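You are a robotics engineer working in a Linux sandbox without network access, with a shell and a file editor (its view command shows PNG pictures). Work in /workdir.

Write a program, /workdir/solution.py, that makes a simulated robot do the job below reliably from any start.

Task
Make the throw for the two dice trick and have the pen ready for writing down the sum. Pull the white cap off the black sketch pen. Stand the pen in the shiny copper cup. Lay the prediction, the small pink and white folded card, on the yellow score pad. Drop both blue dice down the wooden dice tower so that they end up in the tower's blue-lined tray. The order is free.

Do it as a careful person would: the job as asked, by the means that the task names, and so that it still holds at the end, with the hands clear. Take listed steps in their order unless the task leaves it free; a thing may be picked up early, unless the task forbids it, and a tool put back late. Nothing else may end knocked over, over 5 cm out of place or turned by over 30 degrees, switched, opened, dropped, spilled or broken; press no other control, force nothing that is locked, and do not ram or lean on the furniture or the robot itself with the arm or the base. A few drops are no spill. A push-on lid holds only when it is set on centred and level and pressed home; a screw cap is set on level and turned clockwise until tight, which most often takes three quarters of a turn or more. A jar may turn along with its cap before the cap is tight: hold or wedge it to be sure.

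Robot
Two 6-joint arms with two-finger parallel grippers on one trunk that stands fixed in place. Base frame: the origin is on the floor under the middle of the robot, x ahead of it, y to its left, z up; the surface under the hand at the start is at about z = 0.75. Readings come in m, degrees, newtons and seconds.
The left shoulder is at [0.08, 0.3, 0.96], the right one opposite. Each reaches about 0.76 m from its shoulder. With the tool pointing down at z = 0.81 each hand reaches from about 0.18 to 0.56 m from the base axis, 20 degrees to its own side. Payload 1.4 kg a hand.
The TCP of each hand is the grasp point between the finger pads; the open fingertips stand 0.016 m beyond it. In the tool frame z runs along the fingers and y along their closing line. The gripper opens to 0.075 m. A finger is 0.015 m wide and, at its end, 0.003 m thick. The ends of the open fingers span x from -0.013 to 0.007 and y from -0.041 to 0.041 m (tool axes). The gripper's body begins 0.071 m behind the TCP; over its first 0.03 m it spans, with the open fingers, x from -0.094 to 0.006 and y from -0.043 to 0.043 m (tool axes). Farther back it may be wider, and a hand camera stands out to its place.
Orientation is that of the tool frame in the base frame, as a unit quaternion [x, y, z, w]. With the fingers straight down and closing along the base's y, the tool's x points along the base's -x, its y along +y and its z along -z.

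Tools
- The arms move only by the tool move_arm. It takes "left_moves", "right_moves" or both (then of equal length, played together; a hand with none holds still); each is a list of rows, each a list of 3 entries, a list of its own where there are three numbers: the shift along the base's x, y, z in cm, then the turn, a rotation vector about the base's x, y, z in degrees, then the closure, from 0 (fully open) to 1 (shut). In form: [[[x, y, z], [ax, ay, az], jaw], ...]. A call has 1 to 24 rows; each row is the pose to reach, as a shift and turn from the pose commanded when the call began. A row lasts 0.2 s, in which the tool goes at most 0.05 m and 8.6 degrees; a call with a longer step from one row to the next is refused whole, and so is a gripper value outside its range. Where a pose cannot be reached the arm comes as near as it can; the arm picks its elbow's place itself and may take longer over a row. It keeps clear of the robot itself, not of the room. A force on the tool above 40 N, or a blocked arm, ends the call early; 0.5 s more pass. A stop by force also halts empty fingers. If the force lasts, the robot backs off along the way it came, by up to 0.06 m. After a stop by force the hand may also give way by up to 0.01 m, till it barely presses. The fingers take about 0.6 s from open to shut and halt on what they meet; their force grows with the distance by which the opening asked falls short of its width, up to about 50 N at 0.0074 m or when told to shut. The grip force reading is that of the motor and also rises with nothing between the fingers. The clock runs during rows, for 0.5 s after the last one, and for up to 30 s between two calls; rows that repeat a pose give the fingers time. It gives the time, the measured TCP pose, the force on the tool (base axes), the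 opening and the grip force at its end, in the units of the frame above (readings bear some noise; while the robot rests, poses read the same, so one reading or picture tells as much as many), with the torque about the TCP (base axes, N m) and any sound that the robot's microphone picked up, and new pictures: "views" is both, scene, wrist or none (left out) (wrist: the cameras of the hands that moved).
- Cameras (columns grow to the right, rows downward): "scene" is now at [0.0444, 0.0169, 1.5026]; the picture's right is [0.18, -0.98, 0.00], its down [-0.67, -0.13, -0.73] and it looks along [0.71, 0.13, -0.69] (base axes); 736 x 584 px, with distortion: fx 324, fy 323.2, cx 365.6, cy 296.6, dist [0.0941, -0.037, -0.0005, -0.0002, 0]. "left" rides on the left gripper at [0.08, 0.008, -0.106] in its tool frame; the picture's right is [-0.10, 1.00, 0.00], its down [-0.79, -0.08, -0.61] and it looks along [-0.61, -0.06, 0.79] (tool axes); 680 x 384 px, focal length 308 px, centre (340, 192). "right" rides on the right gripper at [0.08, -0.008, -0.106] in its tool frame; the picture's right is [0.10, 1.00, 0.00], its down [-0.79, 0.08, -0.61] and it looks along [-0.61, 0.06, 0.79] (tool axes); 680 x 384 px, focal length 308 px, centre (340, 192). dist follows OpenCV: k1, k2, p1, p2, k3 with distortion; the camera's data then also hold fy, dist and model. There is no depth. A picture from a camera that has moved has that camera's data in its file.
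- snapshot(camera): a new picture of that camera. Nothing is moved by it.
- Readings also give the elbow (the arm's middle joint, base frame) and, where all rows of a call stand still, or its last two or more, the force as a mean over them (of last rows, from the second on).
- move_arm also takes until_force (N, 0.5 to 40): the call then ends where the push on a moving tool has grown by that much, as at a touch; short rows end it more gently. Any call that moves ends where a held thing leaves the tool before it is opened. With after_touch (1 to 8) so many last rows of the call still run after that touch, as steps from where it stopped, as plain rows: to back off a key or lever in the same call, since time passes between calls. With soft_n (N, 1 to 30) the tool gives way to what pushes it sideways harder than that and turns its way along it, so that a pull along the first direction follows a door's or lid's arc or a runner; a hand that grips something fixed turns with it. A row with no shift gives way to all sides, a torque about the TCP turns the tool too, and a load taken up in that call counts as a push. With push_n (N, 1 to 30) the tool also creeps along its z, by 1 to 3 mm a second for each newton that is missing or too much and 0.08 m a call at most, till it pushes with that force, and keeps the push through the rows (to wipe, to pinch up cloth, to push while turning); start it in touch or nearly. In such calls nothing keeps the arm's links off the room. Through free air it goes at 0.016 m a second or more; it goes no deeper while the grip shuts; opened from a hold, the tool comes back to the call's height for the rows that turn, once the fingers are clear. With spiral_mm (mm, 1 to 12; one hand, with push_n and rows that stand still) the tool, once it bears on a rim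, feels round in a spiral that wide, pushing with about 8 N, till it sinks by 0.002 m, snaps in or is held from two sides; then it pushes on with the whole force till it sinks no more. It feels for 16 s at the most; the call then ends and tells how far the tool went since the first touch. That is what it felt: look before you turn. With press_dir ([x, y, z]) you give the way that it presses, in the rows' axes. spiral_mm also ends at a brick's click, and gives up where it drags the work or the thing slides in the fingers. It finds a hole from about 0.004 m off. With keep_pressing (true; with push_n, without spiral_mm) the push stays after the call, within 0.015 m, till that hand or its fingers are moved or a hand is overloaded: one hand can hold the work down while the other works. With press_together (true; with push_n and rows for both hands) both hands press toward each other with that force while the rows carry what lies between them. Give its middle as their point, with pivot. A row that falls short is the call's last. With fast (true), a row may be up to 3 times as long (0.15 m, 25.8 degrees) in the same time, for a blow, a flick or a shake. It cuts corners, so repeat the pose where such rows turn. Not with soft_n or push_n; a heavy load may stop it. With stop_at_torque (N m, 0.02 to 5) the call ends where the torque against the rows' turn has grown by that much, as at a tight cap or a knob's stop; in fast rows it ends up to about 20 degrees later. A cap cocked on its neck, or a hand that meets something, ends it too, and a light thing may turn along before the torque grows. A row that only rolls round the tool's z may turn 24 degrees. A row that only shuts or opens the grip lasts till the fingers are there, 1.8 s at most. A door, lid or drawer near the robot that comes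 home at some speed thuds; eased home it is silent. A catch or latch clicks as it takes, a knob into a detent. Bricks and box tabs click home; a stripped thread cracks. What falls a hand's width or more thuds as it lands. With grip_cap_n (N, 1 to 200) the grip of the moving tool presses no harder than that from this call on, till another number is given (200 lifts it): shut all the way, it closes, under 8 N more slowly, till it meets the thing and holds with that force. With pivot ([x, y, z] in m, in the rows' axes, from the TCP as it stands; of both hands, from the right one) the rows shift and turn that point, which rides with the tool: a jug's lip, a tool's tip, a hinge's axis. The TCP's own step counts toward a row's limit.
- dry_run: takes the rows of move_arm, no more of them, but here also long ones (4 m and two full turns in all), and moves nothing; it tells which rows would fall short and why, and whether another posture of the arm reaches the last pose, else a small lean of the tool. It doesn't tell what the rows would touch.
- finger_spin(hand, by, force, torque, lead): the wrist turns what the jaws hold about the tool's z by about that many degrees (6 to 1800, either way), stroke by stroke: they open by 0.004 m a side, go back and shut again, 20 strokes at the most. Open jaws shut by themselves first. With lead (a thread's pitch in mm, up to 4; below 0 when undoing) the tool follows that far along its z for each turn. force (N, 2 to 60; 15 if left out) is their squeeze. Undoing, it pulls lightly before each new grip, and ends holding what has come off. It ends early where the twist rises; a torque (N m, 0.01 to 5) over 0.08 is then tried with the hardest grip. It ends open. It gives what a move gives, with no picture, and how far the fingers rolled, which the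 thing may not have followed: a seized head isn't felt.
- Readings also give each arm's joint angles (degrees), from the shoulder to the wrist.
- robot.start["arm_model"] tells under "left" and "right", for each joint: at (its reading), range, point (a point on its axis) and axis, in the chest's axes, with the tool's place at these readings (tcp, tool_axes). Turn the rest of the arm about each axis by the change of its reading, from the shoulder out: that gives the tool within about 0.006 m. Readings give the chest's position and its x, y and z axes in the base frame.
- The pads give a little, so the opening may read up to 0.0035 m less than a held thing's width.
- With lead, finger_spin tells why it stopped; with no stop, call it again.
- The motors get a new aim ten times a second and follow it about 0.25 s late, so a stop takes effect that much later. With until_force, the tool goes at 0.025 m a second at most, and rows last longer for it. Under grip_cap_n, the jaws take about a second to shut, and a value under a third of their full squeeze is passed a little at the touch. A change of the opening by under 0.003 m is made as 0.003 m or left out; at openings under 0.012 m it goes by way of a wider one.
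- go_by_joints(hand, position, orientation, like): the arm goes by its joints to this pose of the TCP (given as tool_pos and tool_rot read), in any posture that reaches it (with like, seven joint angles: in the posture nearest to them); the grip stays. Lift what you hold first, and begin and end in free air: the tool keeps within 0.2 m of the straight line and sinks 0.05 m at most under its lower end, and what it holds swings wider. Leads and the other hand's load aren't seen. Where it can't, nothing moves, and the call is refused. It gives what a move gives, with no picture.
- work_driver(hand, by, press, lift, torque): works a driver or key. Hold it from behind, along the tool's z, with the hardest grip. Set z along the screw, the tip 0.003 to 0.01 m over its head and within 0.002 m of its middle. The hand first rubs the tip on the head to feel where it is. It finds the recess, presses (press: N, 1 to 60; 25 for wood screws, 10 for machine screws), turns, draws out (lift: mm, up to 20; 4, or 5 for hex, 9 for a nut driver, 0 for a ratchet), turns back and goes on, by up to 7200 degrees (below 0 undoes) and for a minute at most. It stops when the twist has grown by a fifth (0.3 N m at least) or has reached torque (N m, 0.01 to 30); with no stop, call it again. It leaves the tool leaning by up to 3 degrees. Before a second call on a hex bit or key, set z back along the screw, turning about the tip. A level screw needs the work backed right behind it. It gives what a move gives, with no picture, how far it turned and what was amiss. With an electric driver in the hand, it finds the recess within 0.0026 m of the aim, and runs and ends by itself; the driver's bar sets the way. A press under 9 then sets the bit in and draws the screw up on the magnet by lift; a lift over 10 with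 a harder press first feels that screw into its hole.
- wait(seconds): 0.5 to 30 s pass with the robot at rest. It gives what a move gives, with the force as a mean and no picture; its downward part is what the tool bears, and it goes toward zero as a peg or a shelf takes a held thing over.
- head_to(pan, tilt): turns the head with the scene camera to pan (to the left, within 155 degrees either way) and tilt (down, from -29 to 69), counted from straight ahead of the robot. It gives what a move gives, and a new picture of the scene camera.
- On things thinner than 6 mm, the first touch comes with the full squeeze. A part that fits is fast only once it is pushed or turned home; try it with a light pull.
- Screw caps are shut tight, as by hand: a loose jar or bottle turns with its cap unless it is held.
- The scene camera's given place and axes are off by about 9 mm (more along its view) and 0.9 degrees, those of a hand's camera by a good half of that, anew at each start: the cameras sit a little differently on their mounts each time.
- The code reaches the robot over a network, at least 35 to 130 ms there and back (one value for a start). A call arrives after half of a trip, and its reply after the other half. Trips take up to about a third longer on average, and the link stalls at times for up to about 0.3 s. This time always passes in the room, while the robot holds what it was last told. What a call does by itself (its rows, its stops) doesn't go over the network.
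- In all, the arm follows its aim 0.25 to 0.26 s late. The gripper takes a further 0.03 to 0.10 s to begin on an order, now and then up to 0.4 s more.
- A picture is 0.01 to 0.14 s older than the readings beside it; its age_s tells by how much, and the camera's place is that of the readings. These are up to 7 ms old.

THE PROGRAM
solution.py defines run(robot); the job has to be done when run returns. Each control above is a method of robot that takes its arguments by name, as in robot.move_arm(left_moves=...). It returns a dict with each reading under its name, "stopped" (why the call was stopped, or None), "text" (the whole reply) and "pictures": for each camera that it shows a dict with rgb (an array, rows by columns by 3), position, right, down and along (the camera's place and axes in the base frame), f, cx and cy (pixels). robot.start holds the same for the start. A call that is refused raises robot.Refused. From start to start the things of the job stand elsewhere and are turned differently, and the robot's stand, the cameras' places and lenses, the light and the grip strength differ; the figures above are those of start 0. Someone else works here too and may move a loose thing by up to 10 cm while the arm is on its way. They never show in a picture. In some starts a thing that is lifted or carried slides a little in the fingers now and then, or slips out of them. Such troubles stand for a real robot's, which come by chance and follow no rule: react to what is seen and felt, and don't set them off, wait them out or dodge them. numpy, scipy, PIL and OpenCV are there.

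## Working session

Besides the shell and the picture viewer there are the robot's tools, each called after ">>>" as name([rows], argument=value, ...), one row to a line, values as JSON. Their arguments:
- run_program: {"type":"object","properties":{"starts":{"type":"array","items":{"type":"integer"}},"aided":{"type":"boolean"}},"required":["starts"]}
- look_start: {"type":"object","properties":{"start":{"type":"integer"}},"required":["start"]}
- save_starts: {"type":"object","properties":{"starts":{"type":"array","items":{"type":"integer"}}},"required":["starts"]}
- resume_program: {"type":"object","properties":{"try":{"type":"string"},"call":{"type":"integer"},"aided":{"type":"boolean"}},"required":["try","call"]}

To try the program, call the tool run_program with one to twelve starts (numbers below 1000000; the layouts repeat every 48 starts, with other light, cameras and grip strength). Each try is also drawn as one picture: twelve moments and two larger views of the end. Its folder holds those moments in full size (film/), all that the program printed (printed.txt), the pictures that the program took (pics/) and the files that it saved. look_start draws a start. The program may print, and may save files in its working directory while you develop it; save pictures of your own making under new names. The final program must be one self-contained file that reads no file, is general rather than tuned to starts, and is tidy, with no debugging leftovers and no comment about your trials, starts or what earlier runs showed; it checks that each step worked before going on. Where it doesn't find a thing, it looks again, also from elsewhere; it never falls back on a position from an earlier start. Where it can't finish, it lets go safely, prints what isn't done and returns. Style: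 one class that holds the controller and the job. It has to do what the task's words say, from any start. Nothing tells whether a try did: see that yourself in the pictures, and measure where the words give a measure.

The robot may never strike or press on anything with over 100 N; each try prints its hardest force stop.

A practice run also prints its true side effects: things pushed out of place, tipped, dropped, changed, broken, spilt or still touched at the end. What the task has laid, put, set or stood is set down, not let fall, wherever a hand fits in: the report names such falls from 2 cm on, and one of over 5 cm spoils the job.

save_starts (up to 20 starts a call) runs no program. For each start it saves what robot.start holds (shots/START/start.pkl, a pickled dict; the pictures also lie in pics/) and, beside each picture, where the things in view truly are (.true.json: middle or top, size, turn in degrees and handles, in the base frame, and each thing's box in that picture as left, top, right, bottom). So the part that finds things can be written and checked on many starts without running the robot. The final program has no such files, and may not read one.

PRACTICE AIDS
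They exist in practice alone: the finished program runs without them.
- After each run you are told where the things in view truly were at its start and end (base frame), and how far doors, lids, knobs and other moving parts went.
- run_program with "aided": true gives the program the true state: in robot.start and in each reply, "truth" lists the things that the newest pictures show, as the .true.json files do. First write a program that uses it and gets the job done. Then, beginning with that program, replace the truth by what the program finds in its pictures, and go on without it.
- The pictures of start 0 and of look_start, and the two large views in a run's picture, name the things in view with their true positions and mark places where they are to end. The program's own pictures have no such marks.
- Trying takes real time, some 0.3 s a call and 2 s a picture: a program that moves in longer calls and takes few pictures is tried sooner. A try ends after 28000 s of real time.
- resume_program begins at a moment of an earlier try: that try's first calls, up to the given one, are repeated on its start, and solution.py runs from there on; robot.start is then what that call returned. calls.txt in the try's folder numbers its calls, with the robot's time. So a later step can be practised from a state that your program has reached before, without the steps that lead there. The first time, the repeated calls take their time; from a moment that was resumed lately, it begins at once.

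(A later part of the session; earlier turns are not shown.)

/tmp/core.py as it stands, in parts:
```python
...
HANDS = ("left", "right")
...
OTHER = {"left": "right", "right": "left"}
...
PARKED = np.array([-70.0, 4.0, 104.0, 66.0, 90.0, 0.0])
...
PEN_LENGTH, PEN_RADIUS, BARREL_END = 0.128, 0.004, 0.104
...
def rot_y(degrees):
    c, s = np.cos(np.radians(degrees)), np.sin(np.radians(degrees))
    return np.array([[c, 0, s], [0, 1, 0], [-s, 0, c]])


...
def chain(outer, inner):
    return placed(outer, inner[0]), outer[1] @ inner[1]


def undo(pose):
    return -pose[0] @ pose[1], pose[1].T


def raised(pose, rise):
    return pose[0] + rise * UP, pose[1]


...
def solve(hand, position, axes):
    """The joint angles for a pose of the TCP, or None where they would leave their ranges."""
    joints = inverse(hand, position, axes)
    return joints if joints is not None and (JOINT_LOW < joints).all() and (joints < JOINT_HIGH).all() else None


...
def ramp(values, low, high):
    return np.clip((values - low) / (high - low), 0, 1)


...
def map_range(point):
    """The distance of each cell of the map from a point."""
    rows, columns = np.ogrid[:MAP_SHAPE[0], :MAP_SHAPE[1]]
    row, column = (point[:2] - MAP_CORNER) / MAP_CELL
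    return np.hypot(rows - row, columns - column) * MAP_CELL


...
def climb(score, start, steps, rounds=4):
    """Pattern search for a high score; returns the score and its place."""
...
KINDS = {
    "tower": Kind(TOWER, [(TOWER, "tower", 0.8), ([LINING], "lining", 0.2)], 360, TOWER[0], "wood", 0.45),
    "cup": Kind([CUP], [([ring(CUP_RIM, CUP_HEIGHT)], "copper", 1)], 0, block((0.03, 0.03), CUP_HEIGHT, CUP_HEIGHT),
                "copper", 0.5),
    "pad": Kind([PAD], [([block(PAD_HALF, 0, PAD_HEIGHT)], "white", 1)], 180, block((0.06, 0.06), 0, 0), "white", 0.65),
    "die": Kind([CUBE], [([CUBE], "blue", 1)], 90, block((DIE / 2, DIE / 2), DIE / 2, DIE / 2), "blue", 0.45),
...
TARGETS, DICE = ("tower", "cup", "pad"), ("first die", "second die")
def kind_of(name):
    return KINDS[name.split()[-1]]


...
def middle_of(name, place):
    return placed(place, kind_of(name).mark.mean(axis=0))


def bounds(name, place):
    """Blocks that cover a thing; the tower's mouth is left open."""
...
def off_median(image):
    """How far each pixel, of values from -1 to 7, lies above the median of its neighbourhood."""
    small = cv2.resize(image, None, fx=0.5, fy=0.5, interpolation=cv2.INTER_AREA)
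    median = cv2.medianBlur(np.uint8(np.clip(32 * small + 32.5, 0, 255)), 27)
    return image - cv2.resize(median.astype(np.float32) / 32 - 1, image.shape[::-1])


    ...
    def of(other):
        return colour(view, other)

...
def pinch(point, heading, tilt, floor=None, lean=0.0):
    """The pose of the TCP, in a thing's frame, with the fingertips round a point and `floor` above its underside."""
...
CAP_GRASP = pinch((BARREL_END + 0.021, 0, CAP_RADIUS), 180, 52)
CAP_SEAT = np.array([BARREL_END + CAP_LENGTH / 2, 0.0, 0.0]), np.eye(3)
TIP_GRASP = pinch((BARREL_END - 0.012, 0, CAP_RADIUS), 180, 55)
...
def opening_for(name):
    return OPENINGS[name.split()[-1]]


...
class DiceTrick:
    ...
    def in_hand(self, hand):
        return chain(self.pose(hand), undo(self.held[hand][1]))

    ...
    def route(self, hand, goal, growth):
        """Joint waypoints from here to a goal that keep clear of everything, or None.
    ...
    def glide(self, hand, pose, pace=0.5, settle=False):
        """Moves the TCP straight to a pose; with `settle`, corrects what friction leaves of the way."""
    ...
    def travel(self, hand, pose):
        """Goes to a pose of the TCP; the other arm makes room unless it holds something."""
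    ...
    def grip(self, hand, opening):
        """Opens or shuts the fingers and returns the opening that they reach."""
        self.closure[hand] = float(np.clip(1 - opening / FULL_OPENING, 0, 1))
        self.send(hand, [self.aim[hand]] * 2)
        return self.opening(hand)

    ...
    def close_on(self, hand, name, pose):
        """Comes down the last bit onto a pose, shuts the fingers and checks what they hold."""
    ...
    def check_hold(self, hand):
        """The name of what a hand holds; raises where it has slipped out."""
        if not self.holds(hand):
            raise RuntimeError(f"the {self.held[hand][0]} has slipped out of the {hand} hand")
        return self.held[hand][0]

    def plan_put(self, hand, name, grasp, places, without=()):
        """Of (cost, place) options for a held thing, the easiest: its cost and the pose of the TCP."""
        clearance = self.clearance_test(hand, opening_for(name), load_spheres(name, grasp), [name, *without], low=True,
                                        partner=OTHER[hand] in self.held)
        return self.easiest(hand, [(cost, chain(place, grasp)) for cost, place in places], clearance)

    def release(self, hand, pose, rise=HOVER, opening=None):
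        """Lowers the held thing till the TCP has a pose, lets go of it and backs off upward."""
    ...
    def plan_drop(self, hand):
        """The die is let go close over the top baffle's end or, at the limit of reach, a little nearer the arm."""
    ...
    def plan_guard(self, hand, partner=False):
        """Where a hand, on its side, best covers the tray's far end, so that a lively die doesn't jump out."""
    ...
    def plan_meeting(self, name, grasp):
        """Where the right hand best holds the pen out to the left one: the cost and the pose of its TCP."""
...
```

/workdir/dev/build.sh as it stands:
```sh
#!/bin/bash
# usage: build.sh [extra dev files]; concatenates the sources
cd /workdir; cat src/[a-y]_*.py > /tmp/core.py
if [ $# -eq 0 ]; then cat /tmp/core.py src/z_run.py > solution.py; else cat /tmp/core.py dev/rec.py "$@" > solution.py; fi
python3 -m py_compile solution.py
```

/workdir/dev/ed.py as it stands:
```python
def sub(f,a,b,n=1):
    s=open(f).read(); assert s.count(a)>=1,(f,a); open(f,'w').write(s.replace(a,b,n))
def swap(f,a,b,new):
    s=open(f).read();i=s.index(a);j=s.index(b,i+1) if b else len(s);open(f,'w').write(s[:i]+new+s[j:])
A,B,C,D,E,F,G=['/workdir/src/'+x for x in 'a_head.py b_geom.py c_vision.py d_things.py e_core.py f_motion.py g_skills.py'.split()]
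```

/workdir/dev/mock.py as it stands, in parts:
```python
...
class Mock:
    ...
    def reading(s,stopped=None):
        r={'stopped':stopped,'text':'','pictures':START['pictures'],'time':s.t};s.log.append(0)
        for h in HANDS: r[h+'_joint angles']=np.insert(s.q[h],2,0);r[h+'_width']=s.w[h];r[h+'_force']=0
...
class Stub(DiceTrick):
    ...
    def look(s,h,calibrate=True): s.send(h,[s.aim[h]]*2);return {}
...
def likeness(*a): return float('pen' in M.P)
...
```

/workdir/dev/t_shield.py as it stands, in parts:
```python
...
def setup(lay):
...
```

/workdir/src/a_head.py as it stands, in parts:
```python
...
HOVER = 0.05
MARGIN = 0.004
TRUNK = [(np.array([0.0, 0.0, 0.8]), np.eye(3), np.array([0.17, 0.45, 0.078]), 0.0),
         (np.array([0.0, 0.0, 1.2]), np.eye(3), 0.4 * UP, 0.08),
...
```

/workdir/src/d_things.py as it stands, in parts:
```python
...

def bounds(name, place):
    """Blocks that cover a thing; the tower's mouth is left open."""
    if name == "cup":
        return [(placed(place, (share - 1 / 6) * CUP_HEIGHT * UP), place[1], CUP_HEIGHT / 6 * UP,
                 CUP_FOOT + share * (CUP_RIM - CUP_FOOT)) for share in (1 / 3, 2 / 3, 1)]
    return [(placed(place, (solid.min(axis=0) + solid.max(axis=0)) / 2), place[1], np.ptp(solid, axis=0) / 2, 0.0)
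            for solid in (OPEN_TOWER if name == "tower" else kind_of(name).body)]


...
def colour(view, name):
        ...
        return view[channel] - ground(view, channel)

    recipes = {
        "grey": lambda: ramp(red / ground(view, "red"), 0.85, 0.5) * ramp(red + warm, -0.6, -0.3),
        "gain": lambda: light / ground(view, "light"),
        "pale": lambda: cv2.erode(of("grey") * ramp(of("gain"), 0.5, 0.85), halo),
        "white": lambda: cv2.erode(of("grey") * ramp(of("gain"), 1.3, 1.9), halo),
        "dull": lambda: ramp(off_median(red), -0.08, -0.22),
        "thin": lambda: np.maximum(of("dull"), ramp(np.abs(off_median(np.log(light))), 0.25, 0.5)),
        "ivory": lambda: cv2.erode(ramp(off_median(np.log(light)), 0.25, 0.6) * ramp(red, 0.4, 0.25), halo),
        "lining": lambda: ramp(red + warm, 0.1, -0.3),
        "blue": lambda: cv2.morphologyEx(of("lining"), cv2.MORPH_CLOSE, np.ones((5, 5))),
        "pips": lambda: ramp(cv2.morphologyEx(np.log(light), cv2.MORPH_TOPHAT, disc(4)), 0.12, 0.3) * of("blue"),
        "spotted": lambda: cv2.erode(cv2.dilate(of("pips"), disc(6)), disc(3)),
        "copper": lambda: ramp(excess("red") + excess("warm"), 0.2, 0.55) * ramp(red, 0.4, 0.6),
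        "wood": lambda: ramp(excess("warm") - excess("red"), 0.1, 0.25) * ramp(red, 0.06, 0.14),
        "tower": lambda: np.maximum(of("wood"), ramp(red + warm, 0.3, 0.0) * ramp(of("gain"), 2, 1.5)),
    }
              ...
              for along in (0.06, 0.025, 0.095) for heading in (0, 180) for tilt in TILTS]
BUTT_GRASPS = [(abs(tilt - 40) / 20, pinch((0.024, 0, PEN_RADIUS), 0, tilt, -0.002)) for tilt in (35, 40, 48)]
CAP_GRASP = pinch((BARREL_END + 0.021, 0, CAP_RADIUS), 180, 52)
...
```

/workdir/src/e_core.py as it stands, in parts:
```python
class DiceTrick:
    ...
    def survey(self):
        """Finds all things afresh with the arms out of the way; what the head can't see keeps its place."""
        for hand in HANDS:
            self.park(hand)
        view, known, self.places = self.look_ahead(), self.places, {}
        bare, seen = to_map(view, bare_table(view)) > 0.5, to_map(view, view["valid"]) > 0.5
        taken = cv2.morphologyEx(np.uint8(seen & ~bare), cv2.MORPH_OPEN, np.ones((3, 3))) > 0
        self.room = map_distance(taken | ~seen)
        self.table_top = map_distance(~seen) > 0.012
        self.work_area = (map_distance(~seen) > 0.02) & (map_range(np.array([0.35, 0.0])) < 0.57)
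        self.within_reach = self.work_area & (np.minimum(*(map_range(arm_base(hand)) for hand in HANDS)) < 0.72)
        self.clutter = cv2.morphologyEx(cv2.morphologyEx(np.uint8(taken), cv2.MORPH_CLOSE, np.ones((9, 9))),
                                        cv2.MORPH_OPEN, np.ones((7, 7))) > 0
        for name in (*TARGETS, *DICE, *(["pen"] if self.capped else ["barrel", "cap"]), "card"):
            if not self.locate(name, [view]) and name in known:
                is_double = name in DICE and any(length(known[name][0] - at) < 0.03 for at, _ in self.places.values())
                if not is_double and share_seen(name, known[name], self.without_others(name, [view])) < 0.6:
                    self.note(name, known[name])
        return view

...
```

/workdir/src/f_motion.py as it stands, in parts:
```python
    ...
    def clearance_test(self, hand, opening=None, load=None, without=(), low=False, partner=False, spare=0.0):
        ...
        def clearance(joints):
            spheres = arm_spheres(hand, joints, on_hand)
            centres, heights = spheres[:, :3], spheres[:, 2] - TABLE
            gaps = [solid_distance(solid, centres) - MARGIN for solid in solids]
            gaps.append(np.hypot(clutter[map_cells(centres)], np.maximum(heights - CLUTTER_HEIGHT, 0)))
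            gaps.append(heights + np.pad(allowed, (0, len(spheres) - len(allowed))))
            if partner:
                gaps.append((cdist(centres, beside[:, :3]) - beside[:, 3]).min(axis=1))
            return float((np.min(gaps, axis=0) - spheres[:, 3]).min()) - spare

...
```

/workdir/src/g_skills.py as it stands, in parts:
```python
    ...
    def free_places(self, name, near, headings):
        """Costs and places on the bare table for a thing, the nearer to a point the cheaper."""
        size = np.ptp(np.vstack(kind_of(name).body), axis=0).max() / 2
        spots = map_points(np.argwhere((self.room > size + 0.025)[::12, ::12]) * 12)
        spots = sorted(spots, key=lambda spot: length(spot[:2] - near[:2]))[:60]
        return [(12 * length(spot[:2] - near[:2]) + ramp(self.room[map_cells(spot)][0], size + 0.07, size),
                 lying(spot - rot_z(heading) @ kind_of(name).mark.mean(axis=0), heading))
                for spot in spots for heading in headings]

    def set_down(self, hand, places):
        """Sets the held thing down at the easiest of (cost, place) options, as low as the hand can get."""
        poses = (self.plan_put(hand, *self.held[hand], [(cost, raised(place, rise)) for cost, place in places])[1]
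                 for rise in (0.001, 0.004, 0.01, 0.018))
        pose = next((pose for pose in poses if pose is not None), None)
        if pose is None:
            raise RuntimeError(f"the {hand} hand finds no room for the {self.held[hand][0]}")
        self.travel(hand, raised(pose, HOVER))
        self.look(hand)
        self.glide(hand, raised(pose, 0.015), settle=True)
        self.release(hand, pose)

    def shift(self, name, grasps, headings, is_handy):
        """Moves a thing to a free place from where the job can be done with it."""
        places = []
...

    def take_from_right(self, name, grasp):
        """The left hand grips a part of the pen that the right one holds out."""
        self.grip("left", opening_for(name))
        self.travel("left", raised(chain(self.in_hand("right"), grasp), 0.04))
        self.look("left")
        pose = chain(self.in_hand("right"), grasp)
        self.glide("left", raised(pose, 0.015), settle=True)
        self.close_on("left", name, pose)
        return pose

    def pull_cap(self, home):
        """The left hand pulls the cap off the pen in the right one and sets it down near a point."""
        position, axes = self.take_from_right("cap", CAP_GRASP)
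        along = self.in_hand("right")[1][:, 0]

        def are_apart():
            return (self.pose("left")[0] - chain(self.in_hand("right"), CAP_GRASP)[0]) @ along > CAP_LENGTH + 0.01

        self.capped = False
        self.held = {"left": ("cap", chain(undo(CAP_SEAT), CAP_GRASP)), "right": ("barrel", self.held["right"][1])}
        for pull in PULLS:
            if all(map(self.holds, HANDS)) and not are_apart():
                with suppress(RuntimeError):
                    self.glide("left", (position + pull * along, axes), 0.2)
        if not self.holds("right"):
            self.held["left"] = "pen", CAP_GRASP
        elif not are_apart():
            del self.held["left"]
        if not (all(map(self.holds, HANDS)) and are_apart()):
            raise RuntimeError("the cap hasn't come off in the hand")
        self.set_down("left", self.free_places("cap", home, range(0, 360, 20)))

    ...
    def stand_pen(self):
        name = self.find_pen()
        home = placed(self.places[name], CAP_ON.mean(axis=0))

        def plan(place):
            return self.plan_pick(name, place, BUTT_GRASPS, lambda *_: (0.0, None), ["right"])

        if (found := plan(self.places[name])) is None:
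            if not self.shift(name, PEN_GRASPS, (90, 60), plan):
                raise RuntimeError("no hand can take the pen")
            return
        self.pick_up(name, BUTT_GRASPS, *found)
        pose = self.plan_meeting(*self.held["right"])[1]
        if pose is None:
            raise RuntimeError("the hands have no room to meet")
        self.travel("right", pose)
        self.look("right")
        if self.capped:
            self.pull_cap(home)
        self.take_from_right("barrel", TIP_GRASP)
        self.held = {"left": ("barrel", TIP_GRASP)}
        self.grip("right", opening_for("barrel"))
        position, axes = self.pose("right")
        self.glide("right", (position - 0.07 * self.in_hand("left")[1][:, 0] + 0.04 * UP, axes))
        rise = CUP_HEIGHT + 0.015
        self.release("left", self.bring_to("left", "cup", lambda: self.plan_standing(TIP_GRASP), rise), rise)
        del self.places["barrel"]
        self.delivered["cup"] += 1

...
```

```bash
cd /workdir; cp -r src /tmp/src_bak6; cat dev/t_droop2.py; echo ------; cat dev/t_droop3.py; echo -----; cat dev/rec.py; echo ----; cat dev/mock.py; echo; cat dev/t_g4.py; cat dev/t_surv.py
```

```text
import sys;A3=sys.argv[1:];sys.argv=['x']
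exec(open('/workdir/dev/v.py').read().split("if __name__")[0])
D=pickle.load(open('/tmp/droop.pkl','rb'))
def VW(v):
    w=make_view(v['pic']);w.update(v);w['valid']=np.unpackbits(v['valid'])[:w['red'].size].reshape(w['red'].shape).astype(np.float32);w['rgb']=np.asarray(v['pic']['rgb']);return w
PIV=np.array([.024,0,.004])
def varied(place,a,b): return chain(place,(PIV-rot_y(a)@PIV+[0,b,0],rot_y(a)))
if __name__=='__main__':
  ims=[];nm=A3[0]
  for v in [v for v in D if v['cam']=='left' and v['held']['right'][0]==nm][int(A3[1]):int(A3[2])]:
    w=VW(v);place=things(w)[nm]
    def sc(x):
        p=varied(place,*x)
        return likeness('cap',chain(p,CAP_SEAT),[w]) if nm=='pen' else likeness(nm,p,[w])
    g=max(product(range(-9,31,3),np.arange(-4,5)*.003),key=sc);q,x=climb(sc,g,(1.5,.0015),3)
    im=cv2.resize(bgr(w),None,fx=2,fy=2,interpolation=cv2.INTER_CUBIC)
    for p,col in((place,(0,255,0)),(varied(place,*x),(255,255,0))):
        for so in ([BARREL,CAP_ON] if nm=='pen' else [BARREL]): cv2.polylines(im,[cv2.convexHull(((project(w,placed(p,so))+.5)*2).astype(np.int32))],True,col,1)
    im=im[40:380,600:760].copy();miss=min(v['ws'])<3
    for k,t in enumerate((v['run'].replace('start',''),f'{x[0]:.1f}d {x[1]*1e3:.1f}mm',f'{sc((0,0)):.2f}>{q:.2f}'+' MISS'*miss)): cv2.putText(im,t,(2,305+14*k),0,.42,(0,255,255))
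    ims.append(im)
  montage(ims,'view/a.png',11)
------
import sys;B3=sys.argv[1:]
exec(open('/workdir/dev/t_droop2.py').read().split("if __name__=='__main__':\n  ims")[0])
NOSE=rod(float(B3[0]),float(B3[1]),PEN_RADIUS)
KINDS['nose']=Kind([NOSE],[([NOSE],B3[2],1)],360,NOSE,'thin',.45)
ims=[];R=[]
for v in [v for v in D if v['cam']=='left' and v['held']['right'][0]=='barrel']:
    w=VW(v);place=things(w)['barrel']
    sc=lambda x:likeness('nose',varied(place,*x),[w])
    G={x:sc(x) for x in product(range(-12,31,3),np.arange(-3,4)*.003)}
    g=max(G,key=G.get);q,x=climb(sc,g,(1.5,.0015),3);alt=max(s for k,s in G.items() if abs(k[0]-x[0])>7)
    R.append((round(x[0]),round(q,2),round(alt,2)))
    if abs(x[0])>4 or q-alt<.12:
        im=bgr(w).copy()
        for p,col in((place,(0,255,0)),(varied(place,*x),(255,255,0))): cv2.polylines(im,[cv2.convexHull(((project(w,placed(p,NOSE))+.5)).astype(np.int32))],True,col,1)
        im=cv2.resize(im[0:190,290:390],None,fx=2,fy=2)
        for k,t in enumerate((v['run'].replace('start',''),f'{x[0]:.1f}d {x[1]*1e3:.1f}mm',f'{q:.2f} alt {alt:.2f}')): cv2.putText(im,t,(2,345+14*k),0,.42,(0,255,255))
        ims.append(im)
R=np.array(R);print(B3,'droop',sorted(R[:,0].astype(int).tolist()),'q',np.percentile(R[:,1],[0,10,50]),'margin',np.percentile(R[:,1]-R[:,2],[0,10,50]))
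montage(ims[:18],'view/a.png',9)
-----


import pickle, sys, time, json, traceback
np.set_printoptions(precision=4, suppress=True, linewidth=200)
class Rec:
    """dev: records all calls"""
    def __init__(s, robot):
        s._r = robot; s.wall = []; s.start = robot.start; s.Refused = robot.Refused; s.log = [('start', {}, robot.start)]
    def __getattr__(s, n):
        f = getattr(s._r, n)
        def g(**k):
            t0 = time.time()
            try: r = f(**k)
            except s._r.Refused as e:
                s.log.append((n, k, {'refused': str(e)})); raise
            s.log.append((n, k, r)); s.wall.append((t0, time.time())); return r
        return g
    def save(s): pickle.dump(s.wall, open('wall.pkl', 'wb')); pickle.dump(s.log, open('log.pkl', 'wb')); pickle.dump(s.__dict__.get('views'), open('views.pkl', 'wb'))
def start_no():
    import os
    return int(os.getcwd().split('start')[-1].split('_')[0])
def instrument(d, robot, F):
    """dev: traces methods, and keeps the calibrated views"""
    import functools
    depth = [0]; robot.views = []
    def short(x):
        if isinstance(x, dict) and 'lens' in x: return f"view{x.get('call')}" + ''
        if isinstance(x, tuple) and len(x) == 2 and isinstance(x[1], np.ndarray) and x[1].shape == (3, 3):
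            z = x[1][:, 2]
            return f"{(x[0]*1e3).round().astype(int).tolist()}" + (f"h{heading_of(x[1][:, 0]):.0f}" if z[2] > .99 else f"h{heading_of(x[1][:, 1])-90:.0f}t{np.degrees(np.arccos(np.clip(-z[2], -1, 1))):.0f}")
        if isinstance(x, (list, tuple)): return '[' + ','.join(map(short, x)) + ']' if len(x) < 4 else f'[{len(x)}]'
        if isinstance(x, np.ndarray): return str(x.round(3).tolist())
        if isinstance(x, float): return f'{x:.4g}'
        return '' if callable(x) or isinstance(x, range) else str(x)
    def wrapm(n):
        f = getattr(d, n)
        @functools.wraps(f)
        def g(*a, **k):
            c0 = len(robot.log); t0 = time.process_time(); depth[0] += 1
            if n in BIG: F.write(' '*depth[0] + f"> {n} {' '.join(map(short, a))} #{c0}\n")
            try: r = f(*a, **k)
            finally: depth[0] -= 1
            ex = ''
            if n in ('hand_view', 'look_ahead') and r:
                r['call'] = len(robot.log)-1 if d.reading is not robot.start else 0
                robot.views.append(dict(call=r['call'], cam=a[0] if a else 'scene', at=r['at'], axes=r['axes'], valid=np.packbits(r['valid'] > 0), places=dict(d.places), held=dict(d.held), poses={h: d.pose(h) for h in HANDS}))
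                if n == 'look_ahead': return r
                ex = f"play {d.play[a[0]].round(1).tolist()}"
            if n == 'locate': ex = (short(d.places[a[0]]) if a[0] in d.places else '-') + (f" q={likeness(a[0], d.places[a[0]], d.without_others(a[0], a[1])):.2f}" if a[0] in d.places and a[1] else '')
            if n in ('glide', 'travel'): ex = f"err {((d.pose(a[0])[0]-a[1][0])*1e3).round(1).tolist()} F {d.reading[a[0]+'_force']}"
            if n not in BIG: F.write(' '*depth[0] + f" {n} {' '.join(map(short, a))} -> {short(r) if r is not None else ''} {ex} #{len(robot.log)-1} {time.process_time()-t0:.1f}s\n"); F.flush()
            return r
        setattr(d, n, g)
    BIG = [n for n in 'survey inspect pick_up close_on release set_down shift bring_to rake drop_die throw_die lay_card stand_pen pull_cap take_from_right clear_up need find_pen'.split() if hasattr(d, n)]
    att = d.attempt
    def attempt(action):
        def g():
            try: action()
            except Exception as e: F.write(f'TROUBLE {e} #{len(robot.log)-1}\n'); raise
        return att(g)
    d.attempt = attempt
    for n in BIG + [n for n in 'hand_view look_ahead locate glide travel grip plan_pick plan_guard plan_drop plan_meeting dice_in_tray refit_held share_covered standing_likeness'.split() if hasattr(d, n)]: wrapm(n)
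    d.parts = {k: tuple(getattr(d, f.__name__) for f in v) for k, v in d.parts.items()}
----
"""usage: mock.py seed0 seed1 [mode] ; kinematic mock with stubbed vision. mode: m=moves, s=slips, v=verbose"""
exec(open('/workdir/dev/t_find.py').read().split("if __name__")[0])
exec(open('/workdir/dev/rec.py').read())
import io,contextlib
START=pickle.load(open('/workdir/shots/1/start.pkl','rb'))
WID={'die':.017,'card':.008,'pen':.0067,'barrel':.0067,'cap':.0086}
class Mock:
    class Refused(Exception): pass
    def __init__(s,layout,rng,mode):
        s.start=START;s.rng=rng;s.mode=mode;s.t=0;s.log=[0];s.hits=Counter();s.notes=[]
        s.q={h:np.delete(np.array(START[h+'_joint angles'],float),2) for h in HANDS};s.cmd={h:forward(h,s.q[h]) for h in HANDS}
        s.w={h:.075 for h in HANDS};s.P={k:tplaces(layout,k)[0] for k in('tower','cup','pad','pen','card')}
        s.P['a die'],s.P['b die']=tplaces(layout,'die');s.H={};s.got=Counter();s.moves=2*('m' in mode);s.slips=1*('s' in mode)
    def reading(s,stopped=None):
        r={'stopped':stopped,'text':'','pictures':START['pictures'],'time':s.t};s.log.append(0)
        for h in HANDS: r[h+'_joint angles']=np.insert(s.q[h],2,0);r[h+'_width']=s.w[h];r[h+'_force']=0
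        return r
    def wait(s,seconds): s.t+=seconds;return s.reading()
    def land(s,h):
        n,g=s.H.pop(h);p=chain(forward(h,s.q[h]),undo(g))
        if any(m==n for m,_ in s.H.values()): return
        m=middle_of(n,p);k=n.split()[-1]
        if k=='die' and m[2]>.955 and abs(placed(undo(s.P['tower']),m)[:2]-[0,SHAFT_MIDDLE]).max()<.035: s.got['tower']+=1
        elif k=='card' and length((m-s.P['pad'][0])[:2])<.04: s.got['pad']+=1
        elif k=='barrel' and p[1][2,0]>.8 and length((m-s.P['cup'][0])[:2])<.03: s.got['cup']+=1
        else:
            if p[0][2]>.77: s.notes.append(f'fall {n} {p[0][2]-.75:.2f}')
            hd=heading_of(p[1][:,0]);q=lying(m-rot_z(hd)@kind_of(n).mark.mean(0),hd);s.P[n]=q
            if p[0][2]>.79: s.displace(n,.03,.1)
    def displace(s,n,a,b):
        for _ in range(200):
            old=s.P[n];m=middle_of(n,old)+s.rng.uniform(a,b)*rot_z(s.rng.uniform(0,360))[:,0];hd=heading_of(old[1][:,0])+s.rng.uniform(-35,35)
            q=lying(m-rot_z(hd)@kind_of(n).mark.mean(0),hd);pts=np.vstack(body_of(n,q)+[middle_of(n,q)[None]])
            if .3<m[0] and range_from(hands_by_range(m)[0],m)<.72 and abs(m[1])<.47 and all(solid_distance(so,pts).min()>.015 for o in s.P if o!=n for so in bounds(o,s.P[o])):
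                s.P[n]=q;s.notes.append(f'moved {n} {m[:2].round(2)}');return
    def move_arm(s,left_moves=None,right_moves=None,views=None):
        h='left' if left_moves else 'right';rows=left_moves or right_moves;p0,a0=s.cmd[h];assert 0<len(rows)<=24
        prev=s.cmd[h];s.t+=.5
        for sh,tu,j in rows:
            c=(p0+np.array(sh)/100,rot_vector(np.array(tu,float))@a0);s.t+=.2
            if length(c[0]-prev[0])>.05 or length(turn_between(prev[1],c[1]))>8.6: raise s.Refused('step')
            prev=s.cmd[h]=c;aim=inverse(h,*c)
            if aim is None: s.hits['unreach']+=1;continue
            before=forward(h,s.q[h]);s.q[h]=np.clip(s.q[h],aim-JOINT_FRICTION,aim+JOINT_FRICTION);pose=forward(h,s.q[h])
            tip=placed(pose,PINCH);want=.075*(1-j)
            if want>.02 and h in s.H: s.land(h)
            if j==1 and s.w[h]>.02:
                held={n:chain(forward(o,s.q[o]),undo(g)) for o,(n,g) in s.H.items()}
                for n,p in {**s.P,**held}.items():
                    if n.split()[-1] in WID and min(solid_distance(so,tip[None])[0] for so in bounds(n,p))<.006:
                        s.P.pop(n,None);g=chain(undo(p),pose)
                        if n=='pen' and n in held: s.H['right']=('barrel',s.H['right'][1]);n,g='cap',chain(undo(CAP_SEAT),g)
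                        s.H[h]=(n,g);break
            s.w[h]=WID[s.H[h][0].split()[-1]] if h in s.H else want
            sp=arm_spheres(h,s.q[h],hand_spheres(s.w[h],s.d.mount(h)));o=HANDS[h=='left']
            for n,p in list(s.P.items()):
                gap=min((solid_distance(so,sp[:,:3])-sp[:,3]).min() for so in bounds(n,p))
                if n.endswith('die') and j==1 and h not in s.H and gap<.004: s.P[n]=(p[0]+(pose[0]-before[0])*[1,1,0],p[1])
                elif gap<-.002 and not(n=='card' and s.w[h]>.02): s.hits[f"{n}#{len(s.log)}"]+=1
                if s.moves and n!='tower' and length(tip-middle_of(n,p))<.09 and pose[0][2]<before[0][2]-.003 and s.rng.random()<.05 and length((tip-middle_of(n,p))[:2])<.06: s.moves-=1;s.displace(n,.07,.1)
            so=arm_spheres(o,s.q[o],hand_spheres(s.w[o],s.d.mount(o)))
            if (cdist(sp[:,:3],so[:,:3])-sp[:,3:]-so[:,3]).min()<0: s.hits['partner']+=1
            if (sp[:,2]-sp[:,3]).min()<.742: s.hits['table']+=1
            if s.slips and h in s.H and pose[0][2]>.79 and s.rng.random()<.008: s.slips-=1;s.land(h);s.w[h]=0;return s.reading('left the tool')
        return s.reading()
class Stub(DiceTrick):
    def prepare(s):
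        s.robot.d=s
        for h in HANDS: s.drive(h,[solve(h,np.array([0.27,0.3*SIDE[h],0.93]),tool_axes(0)),PARKED])
        s.clutter=np.zeros(MAP_SHAPE,bool);s.room=None
    def look(s,h,calibrate=True): s.send(h,[s.aim[h]]*2);return {}
    def look_ahead(s): return {}
    def truth(s,n):
        P=s.robot.P
        if n in DICE:
            c=[p for k,p in P.items() if k.endswith('die') and not any(o in DICE and o!=n and length(q[0]-p[0])<.012 for o,q in s.places.items())]
            return min(c,key=lambda p:length(p[0]-s.places[n][0]) if n in s.places else 0,default=None)
        return P.get(n) or (P.get('pen') if n=='barrel' else None)
    def without_others(s,n,v): return []
    def locate(s,n,views,turns=0):
        p=s.truth(n)
        if p is not None: s.places[n]=(p[0]+s.robot.rng.normal(0,.0007,3)*[1,1,0],p[1])
        return p is not None
    def is_faint(s,n,v,sharpness,least): return True
    def anchor(s,h): s.aim[h]=s.read_joints(h);s.robot.cmd[h]=forward(h,s.aim[h])
    def survey(s):
        for h in HANDS: s.park(h)
        s.places={}
        for n in("tower","cup","pad",*DICE,*(["pen"] if s.capped else ["barrel","cap"]),"card"): s.locate(n,[])
        taken=np.zeros(MAP_SHAPE,bool);P=map_points(np.argwhere(~taken))+0.001*UP
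        for so in s.obstacles(): taken|=(solid_distance(so,P)<0.002).reshape(MAP_SHAPE)
        taken|=((P[:,0]<.27)|(P[:,0]>.85)|(abs(P[:,1])>.5)).reshape(MAP_SHAPE);s.room=map_distance(taken);return {}
    def dice_in_tray(s,v): return [UP*0.01*i for i in range(min(2,s.robot.got["tower"]))]
    def share_covered(s,v): return s.robot.got['pad']
    def standing_likeness(s,v): return s.robot.got['cup']
    def refit_held(s,*a,**k): pass
def fit_place(n,v,m,h): return 0,M.P.get('pen') or lying(m,0)
def likeness(*a): return float('pen' in M.P)
if __name__=='__main__':
  mode=(sys.argv+[''])[3]
  for seed in range(int(sys.argv[1]),int(sys.argv[2])):
    M=Mock(seed%20,np.random.default_rng(seed),mode);d=Stub(M);out=io.StringIO()
    if 'v' in mode: instrument(d,M,sys.stdout)
    with contextlib.redirect_stdout(out): d.run()
    ok=[M.got[k] for k in('tower','pad','cup')]==[2,1,1];S=Counter(l[9:] for l in out.getvalue().splitlines() if l.startswith('Setb'))
    if not ok or M.hits or 'q' not in mode: print(seed,'ok' if ok else 'FAIL',f'{M.t:.0f}s',dict(M.hits) or '',dict(S) or '',*M.notes,flush=True)

import sys
A3=sys.argv[1:];sys.argv=['x','[]','l'];sys.path.insert(0,'/workdir/dev');exec(open('/workdir/dev/t_shield.py').read().split("if __name__=='__main__':\n  rng")[0])
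for lay in eval(A3[0]):
    M,d=setup(lay if isinstance(lay,int) else 8)
    if not isinstance(lay,int): d.places['tower']=lying(np.array(lay[:2])/1e3,lay[2])
    T=d.places['tower']
    for n in DICE: d.places.pop(n)
    for h in HANDS:
        drop,dp=d.plan_drop(OTHER[h])
        if not np.isfinite(drop): continue
        t0=time.time();c,p=d.plan_guard(h);t0=time.time()-t0
        dd=f"drop {drop:.1f} z{(placed(dp,PINCH)[2]-.93)*1e3:.0f} t{np.degrees(np.arccos(-dp[1][2,2])):.0f}"
        if p is None: print(lay,(T[0][:2]*1e3).round(),round(heading_of(T[1][:,0])),h,dd,'none',round(t0,1));continue
        q=chain(undo(T),p)
        print(lay,(T[0][:2]*1e3).round(),round(heading_of(T[1][:,0])),h,dd,f'guard {c:.1f} {t0:.1f}s',(placed(q,PALM)*1e3).round(),round(heading_of(q[1][:,2])),round(q[1][2,1]),flush=True)
"""survey on a saved scene picture: t_surv.py run pic capped"""
import sys;B3=sys.argv[1:];sys.argv=['x','0','0']
exec(open('/workdir/dev/mock.py').read().split("class Stub")[0])
from PIL import Image
def PIC(run,n):
    p=json.load(open(f'/workdir/runs/{run}/pics/{n}.json'));p['rgb']=np.asarray(Image.open(f'/workdir/runs/{run}/pics/{n}.png').convert('RGB'));return p
def surveyed(run,n,capped):
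    M=Mock(1,np.random.default_rng(0),'');d=DiceTrick(M);M.d=d
    for h in HANDS: M.q[h]=PARKED.copy()
    d.reading=M.reading();p=PIC(run,n);d.backdrop=make_view(PIC(run,'004_scene'),2);d.given_head=d.backdrop['at'],d.backdrop['axes'];d.table=table_points(d.backdrop)
    M.snapshot=lambda camera:{'pictures':{'scene':p}};d.capped=capped
    v=d.survey();v['rgb']=undist(p,2);return d,v
if __name__=='__main__':
    d,v=surveyed(B3[0],B3[1],int(B3[2]))
    for n,p in d.places.items(): print(n,middle_of(n,p).round(3),round(heading_of(p[1][:,0])),round(likeness(n,p,d.without_others(n,[v])),2))
    nm='pen' if int(B3[2]) else 'barrel';P=dict(d.places)
    for k in(nm,'cap','card'): d.places.pop(k,None)
    print([(round(q,2),middle_of(nm,p).round(3),round(heading_of(p[1][:,0]))) for q,p in find(nm,d.without_others(nm,[v]),d.within_reach,4)])
    ims=[bgr(v),cv2.cvtColor((colour(v,'thin')*255).astype(np.uint8),cv2.COLOR_GRAY2BGR)]
    for im in ims:
      for n,p in P.items():
        for so in body_of(n,p): cv2.polylines(im,[cv2.convexHull(project(v,so).astype(np.int32))],True,(0,255,0),1)
    c=project(v,np.array([.5,.05,.75]));montage([cv2.resize(crop(im,c,360,300),None,fx=2,fy=2) for im in ims],'view/a.png',2)
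```

```bash
cd /workdir; cat dev/exp13.py; echo ----; cat dev/exp16.py; ls /tmp/*.pkl; df -h /workdir | tail -1
```

```text
CASES = {820: ('card', 'travel', 'card on'), 972: ('barrel', 'travel', 'pen'), 4803: ('pen', 13, 'pen'), 4805: ('pen', 5, 'pen'),
         4809: ('cap', 'cross', 'pen'), 4810: ('barrel', 'other', 'pen'), 4813: ('barrel', 18, 'pen'), 4816: ('barrel', 'travel', 'pen')}
def run(robot):
    robot = Rec(robot); LOGF = open('dev.txt', 'w')
    thing, phase, part = CASES[start_no()]
    d = DiceTrick(robot); instrument(d, robot, LOGF)
    d.parts = {k: v for k, v in d.parts.items() if part in k}
    send = d.send; state = {'done': False}; rng = np.random.default_rng(start_no())
    def drop(hand):
        print('slip', thing, phase, d.in_hand(hand)[0].round(3))
        d.closure[hand] = 0.6; send(hand, [d.aim[hand]] * 2); d.closure[hand] = 1.0; send(hand, [d.aim[hand]] * 2)
        return 'injected slip'
    def slipping(hand, aims, **o):
        far = length(forward(hand, aims[-1])[0] - forward(hand, d.aim[hand])[0]); stack = [f.name for f in traceback.extract_stack()]
        mine = hand in d.held and d.held[hand][0].endswith(thing) and d.closure[hand] == 1
        if not state['done']:
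            if mine and (phase == 'travel' and far > .11 or phase == 'cross' and 'cross' in stack):
                state['done'] = True; send(hand, aims[:max(2, int(len(aims) * rng.uniform(0.25, 0.7)))]); return drop(hand)
            if phase == 'other' and 'set_down' in stack:
                state['done'] = True; drop('right')
            if mine and thing == 'pen' and phase in (5, 13):
                state['done'] = True; n, g = d.held[hand]; pv = np.array([.024, 0, .004])
                d.held[hand] = n, chain((pv - rot_y(phase) @ pv, rot_y(phase)), g)
        return send(hand, aims, **o)
    d.send = slipping
    if phase == 18:
        ps = d.plan_standing; pv = np.array([.092, 0, .005])
        d.plan_standing = lambda g: ps(chain((pv - rot_y(-phase) @ pv, rot_y(-phase)), g))
    try:
        d.run()
    except Exception:
        LOGF.write(traceback.format_exc()); print(traceback.format_exc()[-300:])
    finally:
        robot.save(); LOGF.close()
----
CASES = {9698: 'guard', 9699: 'low', 9700: 'travel', 9701: 'force'}
def run(robot):
    robot = Rec(robot); LOGF = open('dev.txt', 'w')
    phase = CASES[start_no()]
    d = DiceTrick(robot); instrument(d, robot, LOGF)
    d.parts = {k: v for k, v in d.parts.items() if 'dice' in k}
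    send = d.send; state = {'done': False}
    def drop(hand):
        print('slip', phase, d.in_hand(hand)[0].round(3))
        d.closure[hand] = 0.6; send(hand, [d.aim[hand]] * 2); d.closure[hand] = 1.0; send(hand, [d.aim[hand]] * 2)
    def slipping(hand, aims, **o):
        far = length(forward(hand, aims[-1])[0] - forward(hand, d.aim[hand])[0]); stack = [f.name for f in traceback.extract_stack()]
        if not state['done']:
            if phase == 'guard' and OTHER[hand] in d.held and 'cross' in stack and 'bring_to' not in stack and 'drop_die' in stack:
                state['done'] = True; drop(OTHER[hand])
            if phase == 'travel' and hand in d.held and 'bring_to' in stack and far > .11:
                state['done'] = True; send(hand, aims[:max(2, len(aims) // 3)]); drop(hand); return 'injected slip'
            if phase == 'force' and hand in d.held and 'bring_to' in stack and far > .11:
                state['done'] = True; return send(hand, aims, until_force=0.5)
        return send(hand, aims, **o)
    d.send = slipping
    if phase == 'low':
        pg = d.plan_guard
        def low(hand, partner=False):
            c, p = pg(hand, partner)
            if partner and not state['done']: state['done'] = True; return c, raised(p, -.022)
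            return c, p
        d.plan_guard = low
    try:
        d.run()
    except Exception:
        LOGF.write(traceback.format_exc()); print(traceback.format_exc()[-300:])
    finally:
        robot.save(); LOGF.close(); robot.head_to(pan=0, tilt=55)
/tmp/card0.pkl
/tmp/card1.pkl
/tmp/cup1.pkl
/tmp/cup2.pkl
/tmp/droop.pkl
/tmp/ex2.pkl
/tmp/exits.pkl
/tmp/sh0.pkl
/tmp/sh1.pkl
/tmp/thin.pkl
/tmp/thinR0.pkl
/tmp/thinR1.pkl
/dev/vda        252G   14G   68G  18% /
```

```bash
cd /workdir; cat > /tmp/e1.py <<'EOF'
exec(open('/workdir/dev/ed.py').read())
sub(D,'''        "thin": lambda: np.maximum(of("dull"), ramp(np.abs(off_median(np.log(light))), 0.25, 0.5)),
''','''        "stark": lambda: ramp(np.abs(off_median(np.log(light))), 0.25, 0.5) * ramp(red, 0.45, 0.3),
        "thin": lambda: np.maximum(of("dull"), of("stark")),
''')
sub(E,'["barrel", "cap"]), "card"','["cap", "barrel"]), "card"')
sub(A,'MARGIN = 0.004\n','MARGIN, ARM_MARGIN = 0.004, 0.015\n')
import glob
def where(t):
    r=[f for f in glob.glob('/workdir/src/*.py') if t in open(f).read()]; assert len(r)==1,(t,r); return r[0]
t='gaps.append((cdist(centres, beside[:, :3]) - beside[:, 3]).min(axis=1))'
sub(where(t),t,t[:-1]+' - ARM_MARGIN)')
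t='def bounds(name, place):'
sub(where(t),t,'''def radius_of(name):
    return np.ptp(np.vstack(kind_of(name).body), axis=0).max() / 2


'''+t)
sub(G,'''        size = np.ptp(np.vstack(kind_of(name).body), axis=0).max() / 2
''','''        size = radius_of(name)
''')
sub(G,'''        poses = (self.plan_put(hand, *self.held[hand], [(cost, raised(place, rise)) for cost, place in places])[1]
''','''        name, grasp = self.held[hand]
        poses = (self.plan_put(hand, name, grasp, [(cost, raised(place, rise)) for cost, place in places])[1]
''')
sub(G,'for the {self.held[hand][0]}")\n        self.travel','for the {name}")\n        self.travel')
sub(G,'''        self.release(hand, pose)

    def shift''','''        self.release(hand, pose)
        self.room = np.minimum(self.room, map_range(middle_of(name, self.places[name])) - radius_of(name))

    def shift''')
t='BUTT_GRASPS = [(abs(tilt - 40) / 20, pinch((0.024, 0, PEN_RADIUS), 0, tilt, -0.002)) for tilt in (35, 40, 48)]'
sub(where(t),t,'''BUTT = np.array([0.024, 0.0, PEN_RADIUS])
BUTT_GRASPS = [(abs(tilt - 40) / 20, pinch(BUTT, 0, tilt, -0.002)) for tilt in (35, 40, 48)]''')
swap(G,'    def take_from_right(self','        along = self.in_hand','''    def come_over(self, name, grasp):
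        """Brings the left hand over a part of the pen that the right one holds out; returns its view from there."""
        self.grip("left", opening_for(name))
        self.travel("left", raised(chain(self.in_hand("right"), grasp), 0.04))
        view = self.look("left")
        self.check_hold("right")
        return view

    def refit_held(self, view):
        """Renews, by its cap in a view, how the pen lies in the right hand; returns by how much it has tipped."""
        place = self.in_hand("right")

        def varied(tip, aside):
            return chain(place, (BUTT - rot_y(tip) @ BUTT + [0, aside, 0], rot_y(tip)))

        def fit(values):
            return likeness("cap", chain(varied(*values), CAP_SEAT), [view])

        rough = max(product(range(-9, 31, 3), np.linspace(-0.012, 0.012, 9)), key=fit)
        quality, values = climb(fit, rough, (1.5, 0.0015), 3)
        if quality < KINDS["cap"].least:
            return 0.0
        self.held["right"] = "pen", chain(undo(varied(*values)), self.pose("right"))
        return abs(values[0])

    def hold_out(self):
        """The right hand holds the pen out level; while it wears its cap, the left one comes over that and checks."""
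        for _ in range(4):
            pose = self.plan_meeting(*self.held["right"])[1]
            if pose is None:
                break
            self.travel("right", pose)
            self.look("right")
            if not self.capped or self.refit_held(self.come_over("cap", CAP_GRASP)) < 4:
                return
        raise RuntimeError("the right hand can't hold the pen out")

    def take_from_right(self, name, grasp):
        """The left hand grips the part of the pen that it has come over."""
        pose = chain(self.in_hand("right"), grasp)
        self.glide("left", raised(pose, 0.015), settle=True)
        self.close_on("left", name, pose)
        return pose

    def pull_cap(self, home):
        """The left hand pulls the cap off the pen in the right one and sets it down near a point."""
        position, axes = self.take_from_right("cap", CAP_GRASP)
''')
swap(G,'''        pose = self.plan_meeting(*self.held["right"])[1]
        if pose is None:
            raise RuntimeError("the hands have''','''        self.held = {"left": ("barrel", TIP_GRASP)}''','''        self.hold_out()
        if self.capped:
            self.pull_cap(home)
        self.come_over("barrel", TIP_GRASP)
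        self.take_from_right("barrel", TIP_GRASP)
''')
sub('/workdir/dev/mock.py','def refit_held(s,*a,**k): pass','def refit_held(s,*a,**k): return 0')
sub('/workdir/dev/rec.py','pull_cap take_from_right','pull_cap hold_out come_over take_from_right')
EOF
python3 /tmp/e1.py && dev/build.sh && awk 'length>120' src/*.py; python3 dev/t_surv.py 042_start14431 268_scene 0; time python3 dev/t_g4.py "range(20)"
```

```text
tower [ 0.589 -0.296  0.865] 75 0.59
cup [0.423 0.22  0.831] 0 0.86
pad [0.604 0.168 0.75 ] 95 0.93
cap [0.441 0.044 0.755] 149 0.69
barrel [ 0.42  -0.003  0.755] 119 0.63
[(np.float64(0.63), array([ 0.42 , -0.003,  0.755]), 119), (np.float64(0.62), array([ 0.42 , -0.004,  0.755]), 119), (np.float64(0.63), array([ 0.42 , -0.003,  0.755]), 119)]
0 [ 635. -199.] -105 left drop 3.4 z36 t65 guard 1.9 0.3s [  0. -90.  79.] 61 -1
1 [ 677. -336.] 23 left drop 2.8 z36 t50 none 0.2
2 [ 617. -331.] 26 left drop 2.5 z36 t40 none 0.2
2 [ 617. -331.] 26 right drop 11.2 z70 t90 guard 1.9 0.4s [  0. -90.  79.] -37 -1
3 [ 546. -247.] -133 left drop 1.6 z36 t40 guard 1.9 0.4s [ -0. -90.  79.] 84 1
4 [ 566. -239.] -38 left drop 1.7 z36 t45 guard 9.6 0.3s [-45. -75.  79.] -15 -1
4 [ 566. -239.] -38 right drop 8.2 z55 t80 guard 2.4 0.5s [ -0. -90.  79.] 7 -1
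5 [ 601. -247.] -107 left drop 2.1 z36 t55 guard 1.9 0.3s [  0. -90.  79.] 58 1
6 [ 602. -287.] 19 left drop 2.2 z36 t40 none 0.2
6 [ 602. -287.] 19 right drop 8.2 z55 t75 guard 1.9 0.4s [ -0. -90.  79.] -26 -1
7 [610. -76.] -69 left drop 2.9 z36 t65 guard 1.9 0.4s [  0. -90.  79.] 28 1
7 [610. -76.] -69 right drop 7.8 z55 t75 guard 1.9 0.4s [  0. -90.  79.] 91 1
8 [ 672. -285.] -179 left drop 2.6 z36 t50 guard 10.5 0.2s [  45. -165.   65.] 142 1
9 [ 503. -290.] -136 left drop 1.5 z36 t40 guard 1.9 0.4s [  0. -90.  79.] 82 -1
10 [ 513. -266.] -128 left drop 1.4 z36 t40 guard 1.9 0.4s [  0. -90.  79.] 75 1
11 [ 543. -385.] 133 left drop 2.4 z36 t25 none 0.2
12 [ 467. -302.] -60 left drop 1.3 z36 t40 guard 5.0 0.3s [-15. -90.  79.] -3 -1
12 [ 467. -302.] -60 right drop 8.7 z55 t80 guard 2.7 0.2s [  0. -90.  79.] 7 -1
13 [ 615. -374.] -155 left drop 2.5 z36 t50 guard 10.2 0.3s [  15. -165.   79.] 107 1
14 [ 635. -225.] -177 left drop 2.1 z36 t45 guard 4.0 0.4s [  -0. -105.   79.] 141 1
15 [629. -72.] -9 left drop 4.7 z43 t60 guard 4.8 0.3s [-15. -75.  79.] -30 -1
15 [629. -72.] -9 right drop 4.9 z43 t60 guard 1.9 0.4s [ -0. -90.  79.] 23 1
16 [ 562. -244.] -178 left drop 1.9 z36 t40 guard 1.9 0.4s [ -0. -90.  79.] 136 1
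17 [ 543. -335.] -30 left drop 1.8 z36 t40 none 0.2
17 [ 543. -335.] -30 right drop 15.2 z70 t90 guard 2.4 0.5s [  0. -90.  79.] -14 -1
18 [ 609. -184.] -78 left drop 2.0 z36 t60 guard 1.9 0.3s [  0. -90.  79.] 31 -1
19 [ 537. -219.] -174 left drop 1.8 z36 t40 guard 1.9 0.4s [  0. -90.  79.] 131 1
19 [ 537. -219.] -174 right drop 15.0 z70 t90 guard 2.0 0.4s [  0. -90.  79.] -166 1
real	0m35.680s
user	0m48.598s
sys	0m2.426s
```

```bash
cd /workdir; cat > dev/t_g5.py <<'EOF'
import sys
A3=sys.argv[1:];sys.argv=['x','[]','l'];sys.path.insert(0,'/workdir/dev');exec(open('/workdir/dev/t_shield.py').read().split("if __name__=='__main__':\n  rng")[0])
for lay in eval(A3[0]):
    M,d=setup(lay)
    for n in DICE: d.places.pop(n)
    for h in HANDS:
        for o in HANDS: M.q[o]=PARKED.copy()
        d.reading=M.reading()
        drop,dp=d.plan_drop(OTHER[h])
        if not np.isfinite(drop): continue
        c0=d.plan_guard(h)[0]
        if not np.isfinite(c0): continue
        M.q[OTHER[h]]=solve(OTHER[h],*raised(dp,.012));M.w[OTHER[h]]=.017;d.reading=M.reading()
        R=[]
        for ARM_MARGIN in (0,.015):
            c,p=d.plan_guard(h,True);R.append(round(c,1))
        ok=p is not None and (d.route(h,solve(h,*raised(p,.03)),.25) or d.route(h,solve(h,*raised(p,.03)),.05)) is not None
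        print(lay,h,round(drop,1),round(c0,1),*R,ok)
EOF
python3 dev/t_g5.py "range(20)"; time python3 dev/mock.py 0 10 msq
```

```text
0 left 3.4 1.9 1.9 1.9 True
2 right 11.2 1.9 1.9 1.9 True
3 left 1.6 1.9 1.9 1.9 True
4 left 1.7 9.6 9.6 9.9 False
4 right 8.2 2.4 2.4 2.4 True
5 left 2.1 1.9 1.9 1.9 False
6 right 8.2 1.9 1.9 1.9 True
7 left 2.9 1.9 1.9 2.1 False
7 right 7.8 1.9 1.9 1.9 True
8 left 2.6 10.5 10.5 10.5 True
9 left 1.5 1.9 1.9 1.9 True
10 left 1.4 1.9 1.9 1.9 True
12 left 1.3 5.0 5.0 5.0 False
12 right 8.7 2.7 2.7 2.7 True
13 left 2.5 10.2 10.2 10.2 True
14 left 2.1 4.0 4.0 4.0 True
15 left 4.7 4.8 7.2 8.0 False
15 right 4.9 1.9 1.9 1.9 True
16 left 1.9 1.9 1.9 1.9 True
17 right 15.2 2.4 2.4 2.4 True
18 left 2.0 1.9 1.9 1.9 False
19 left 1.8 1.9 1.9 1.9 True
19 right 15.0 2.0 2.4 5.4 False
real	5m1.415s
user	5m46.143s
sys	0m8.663s
```

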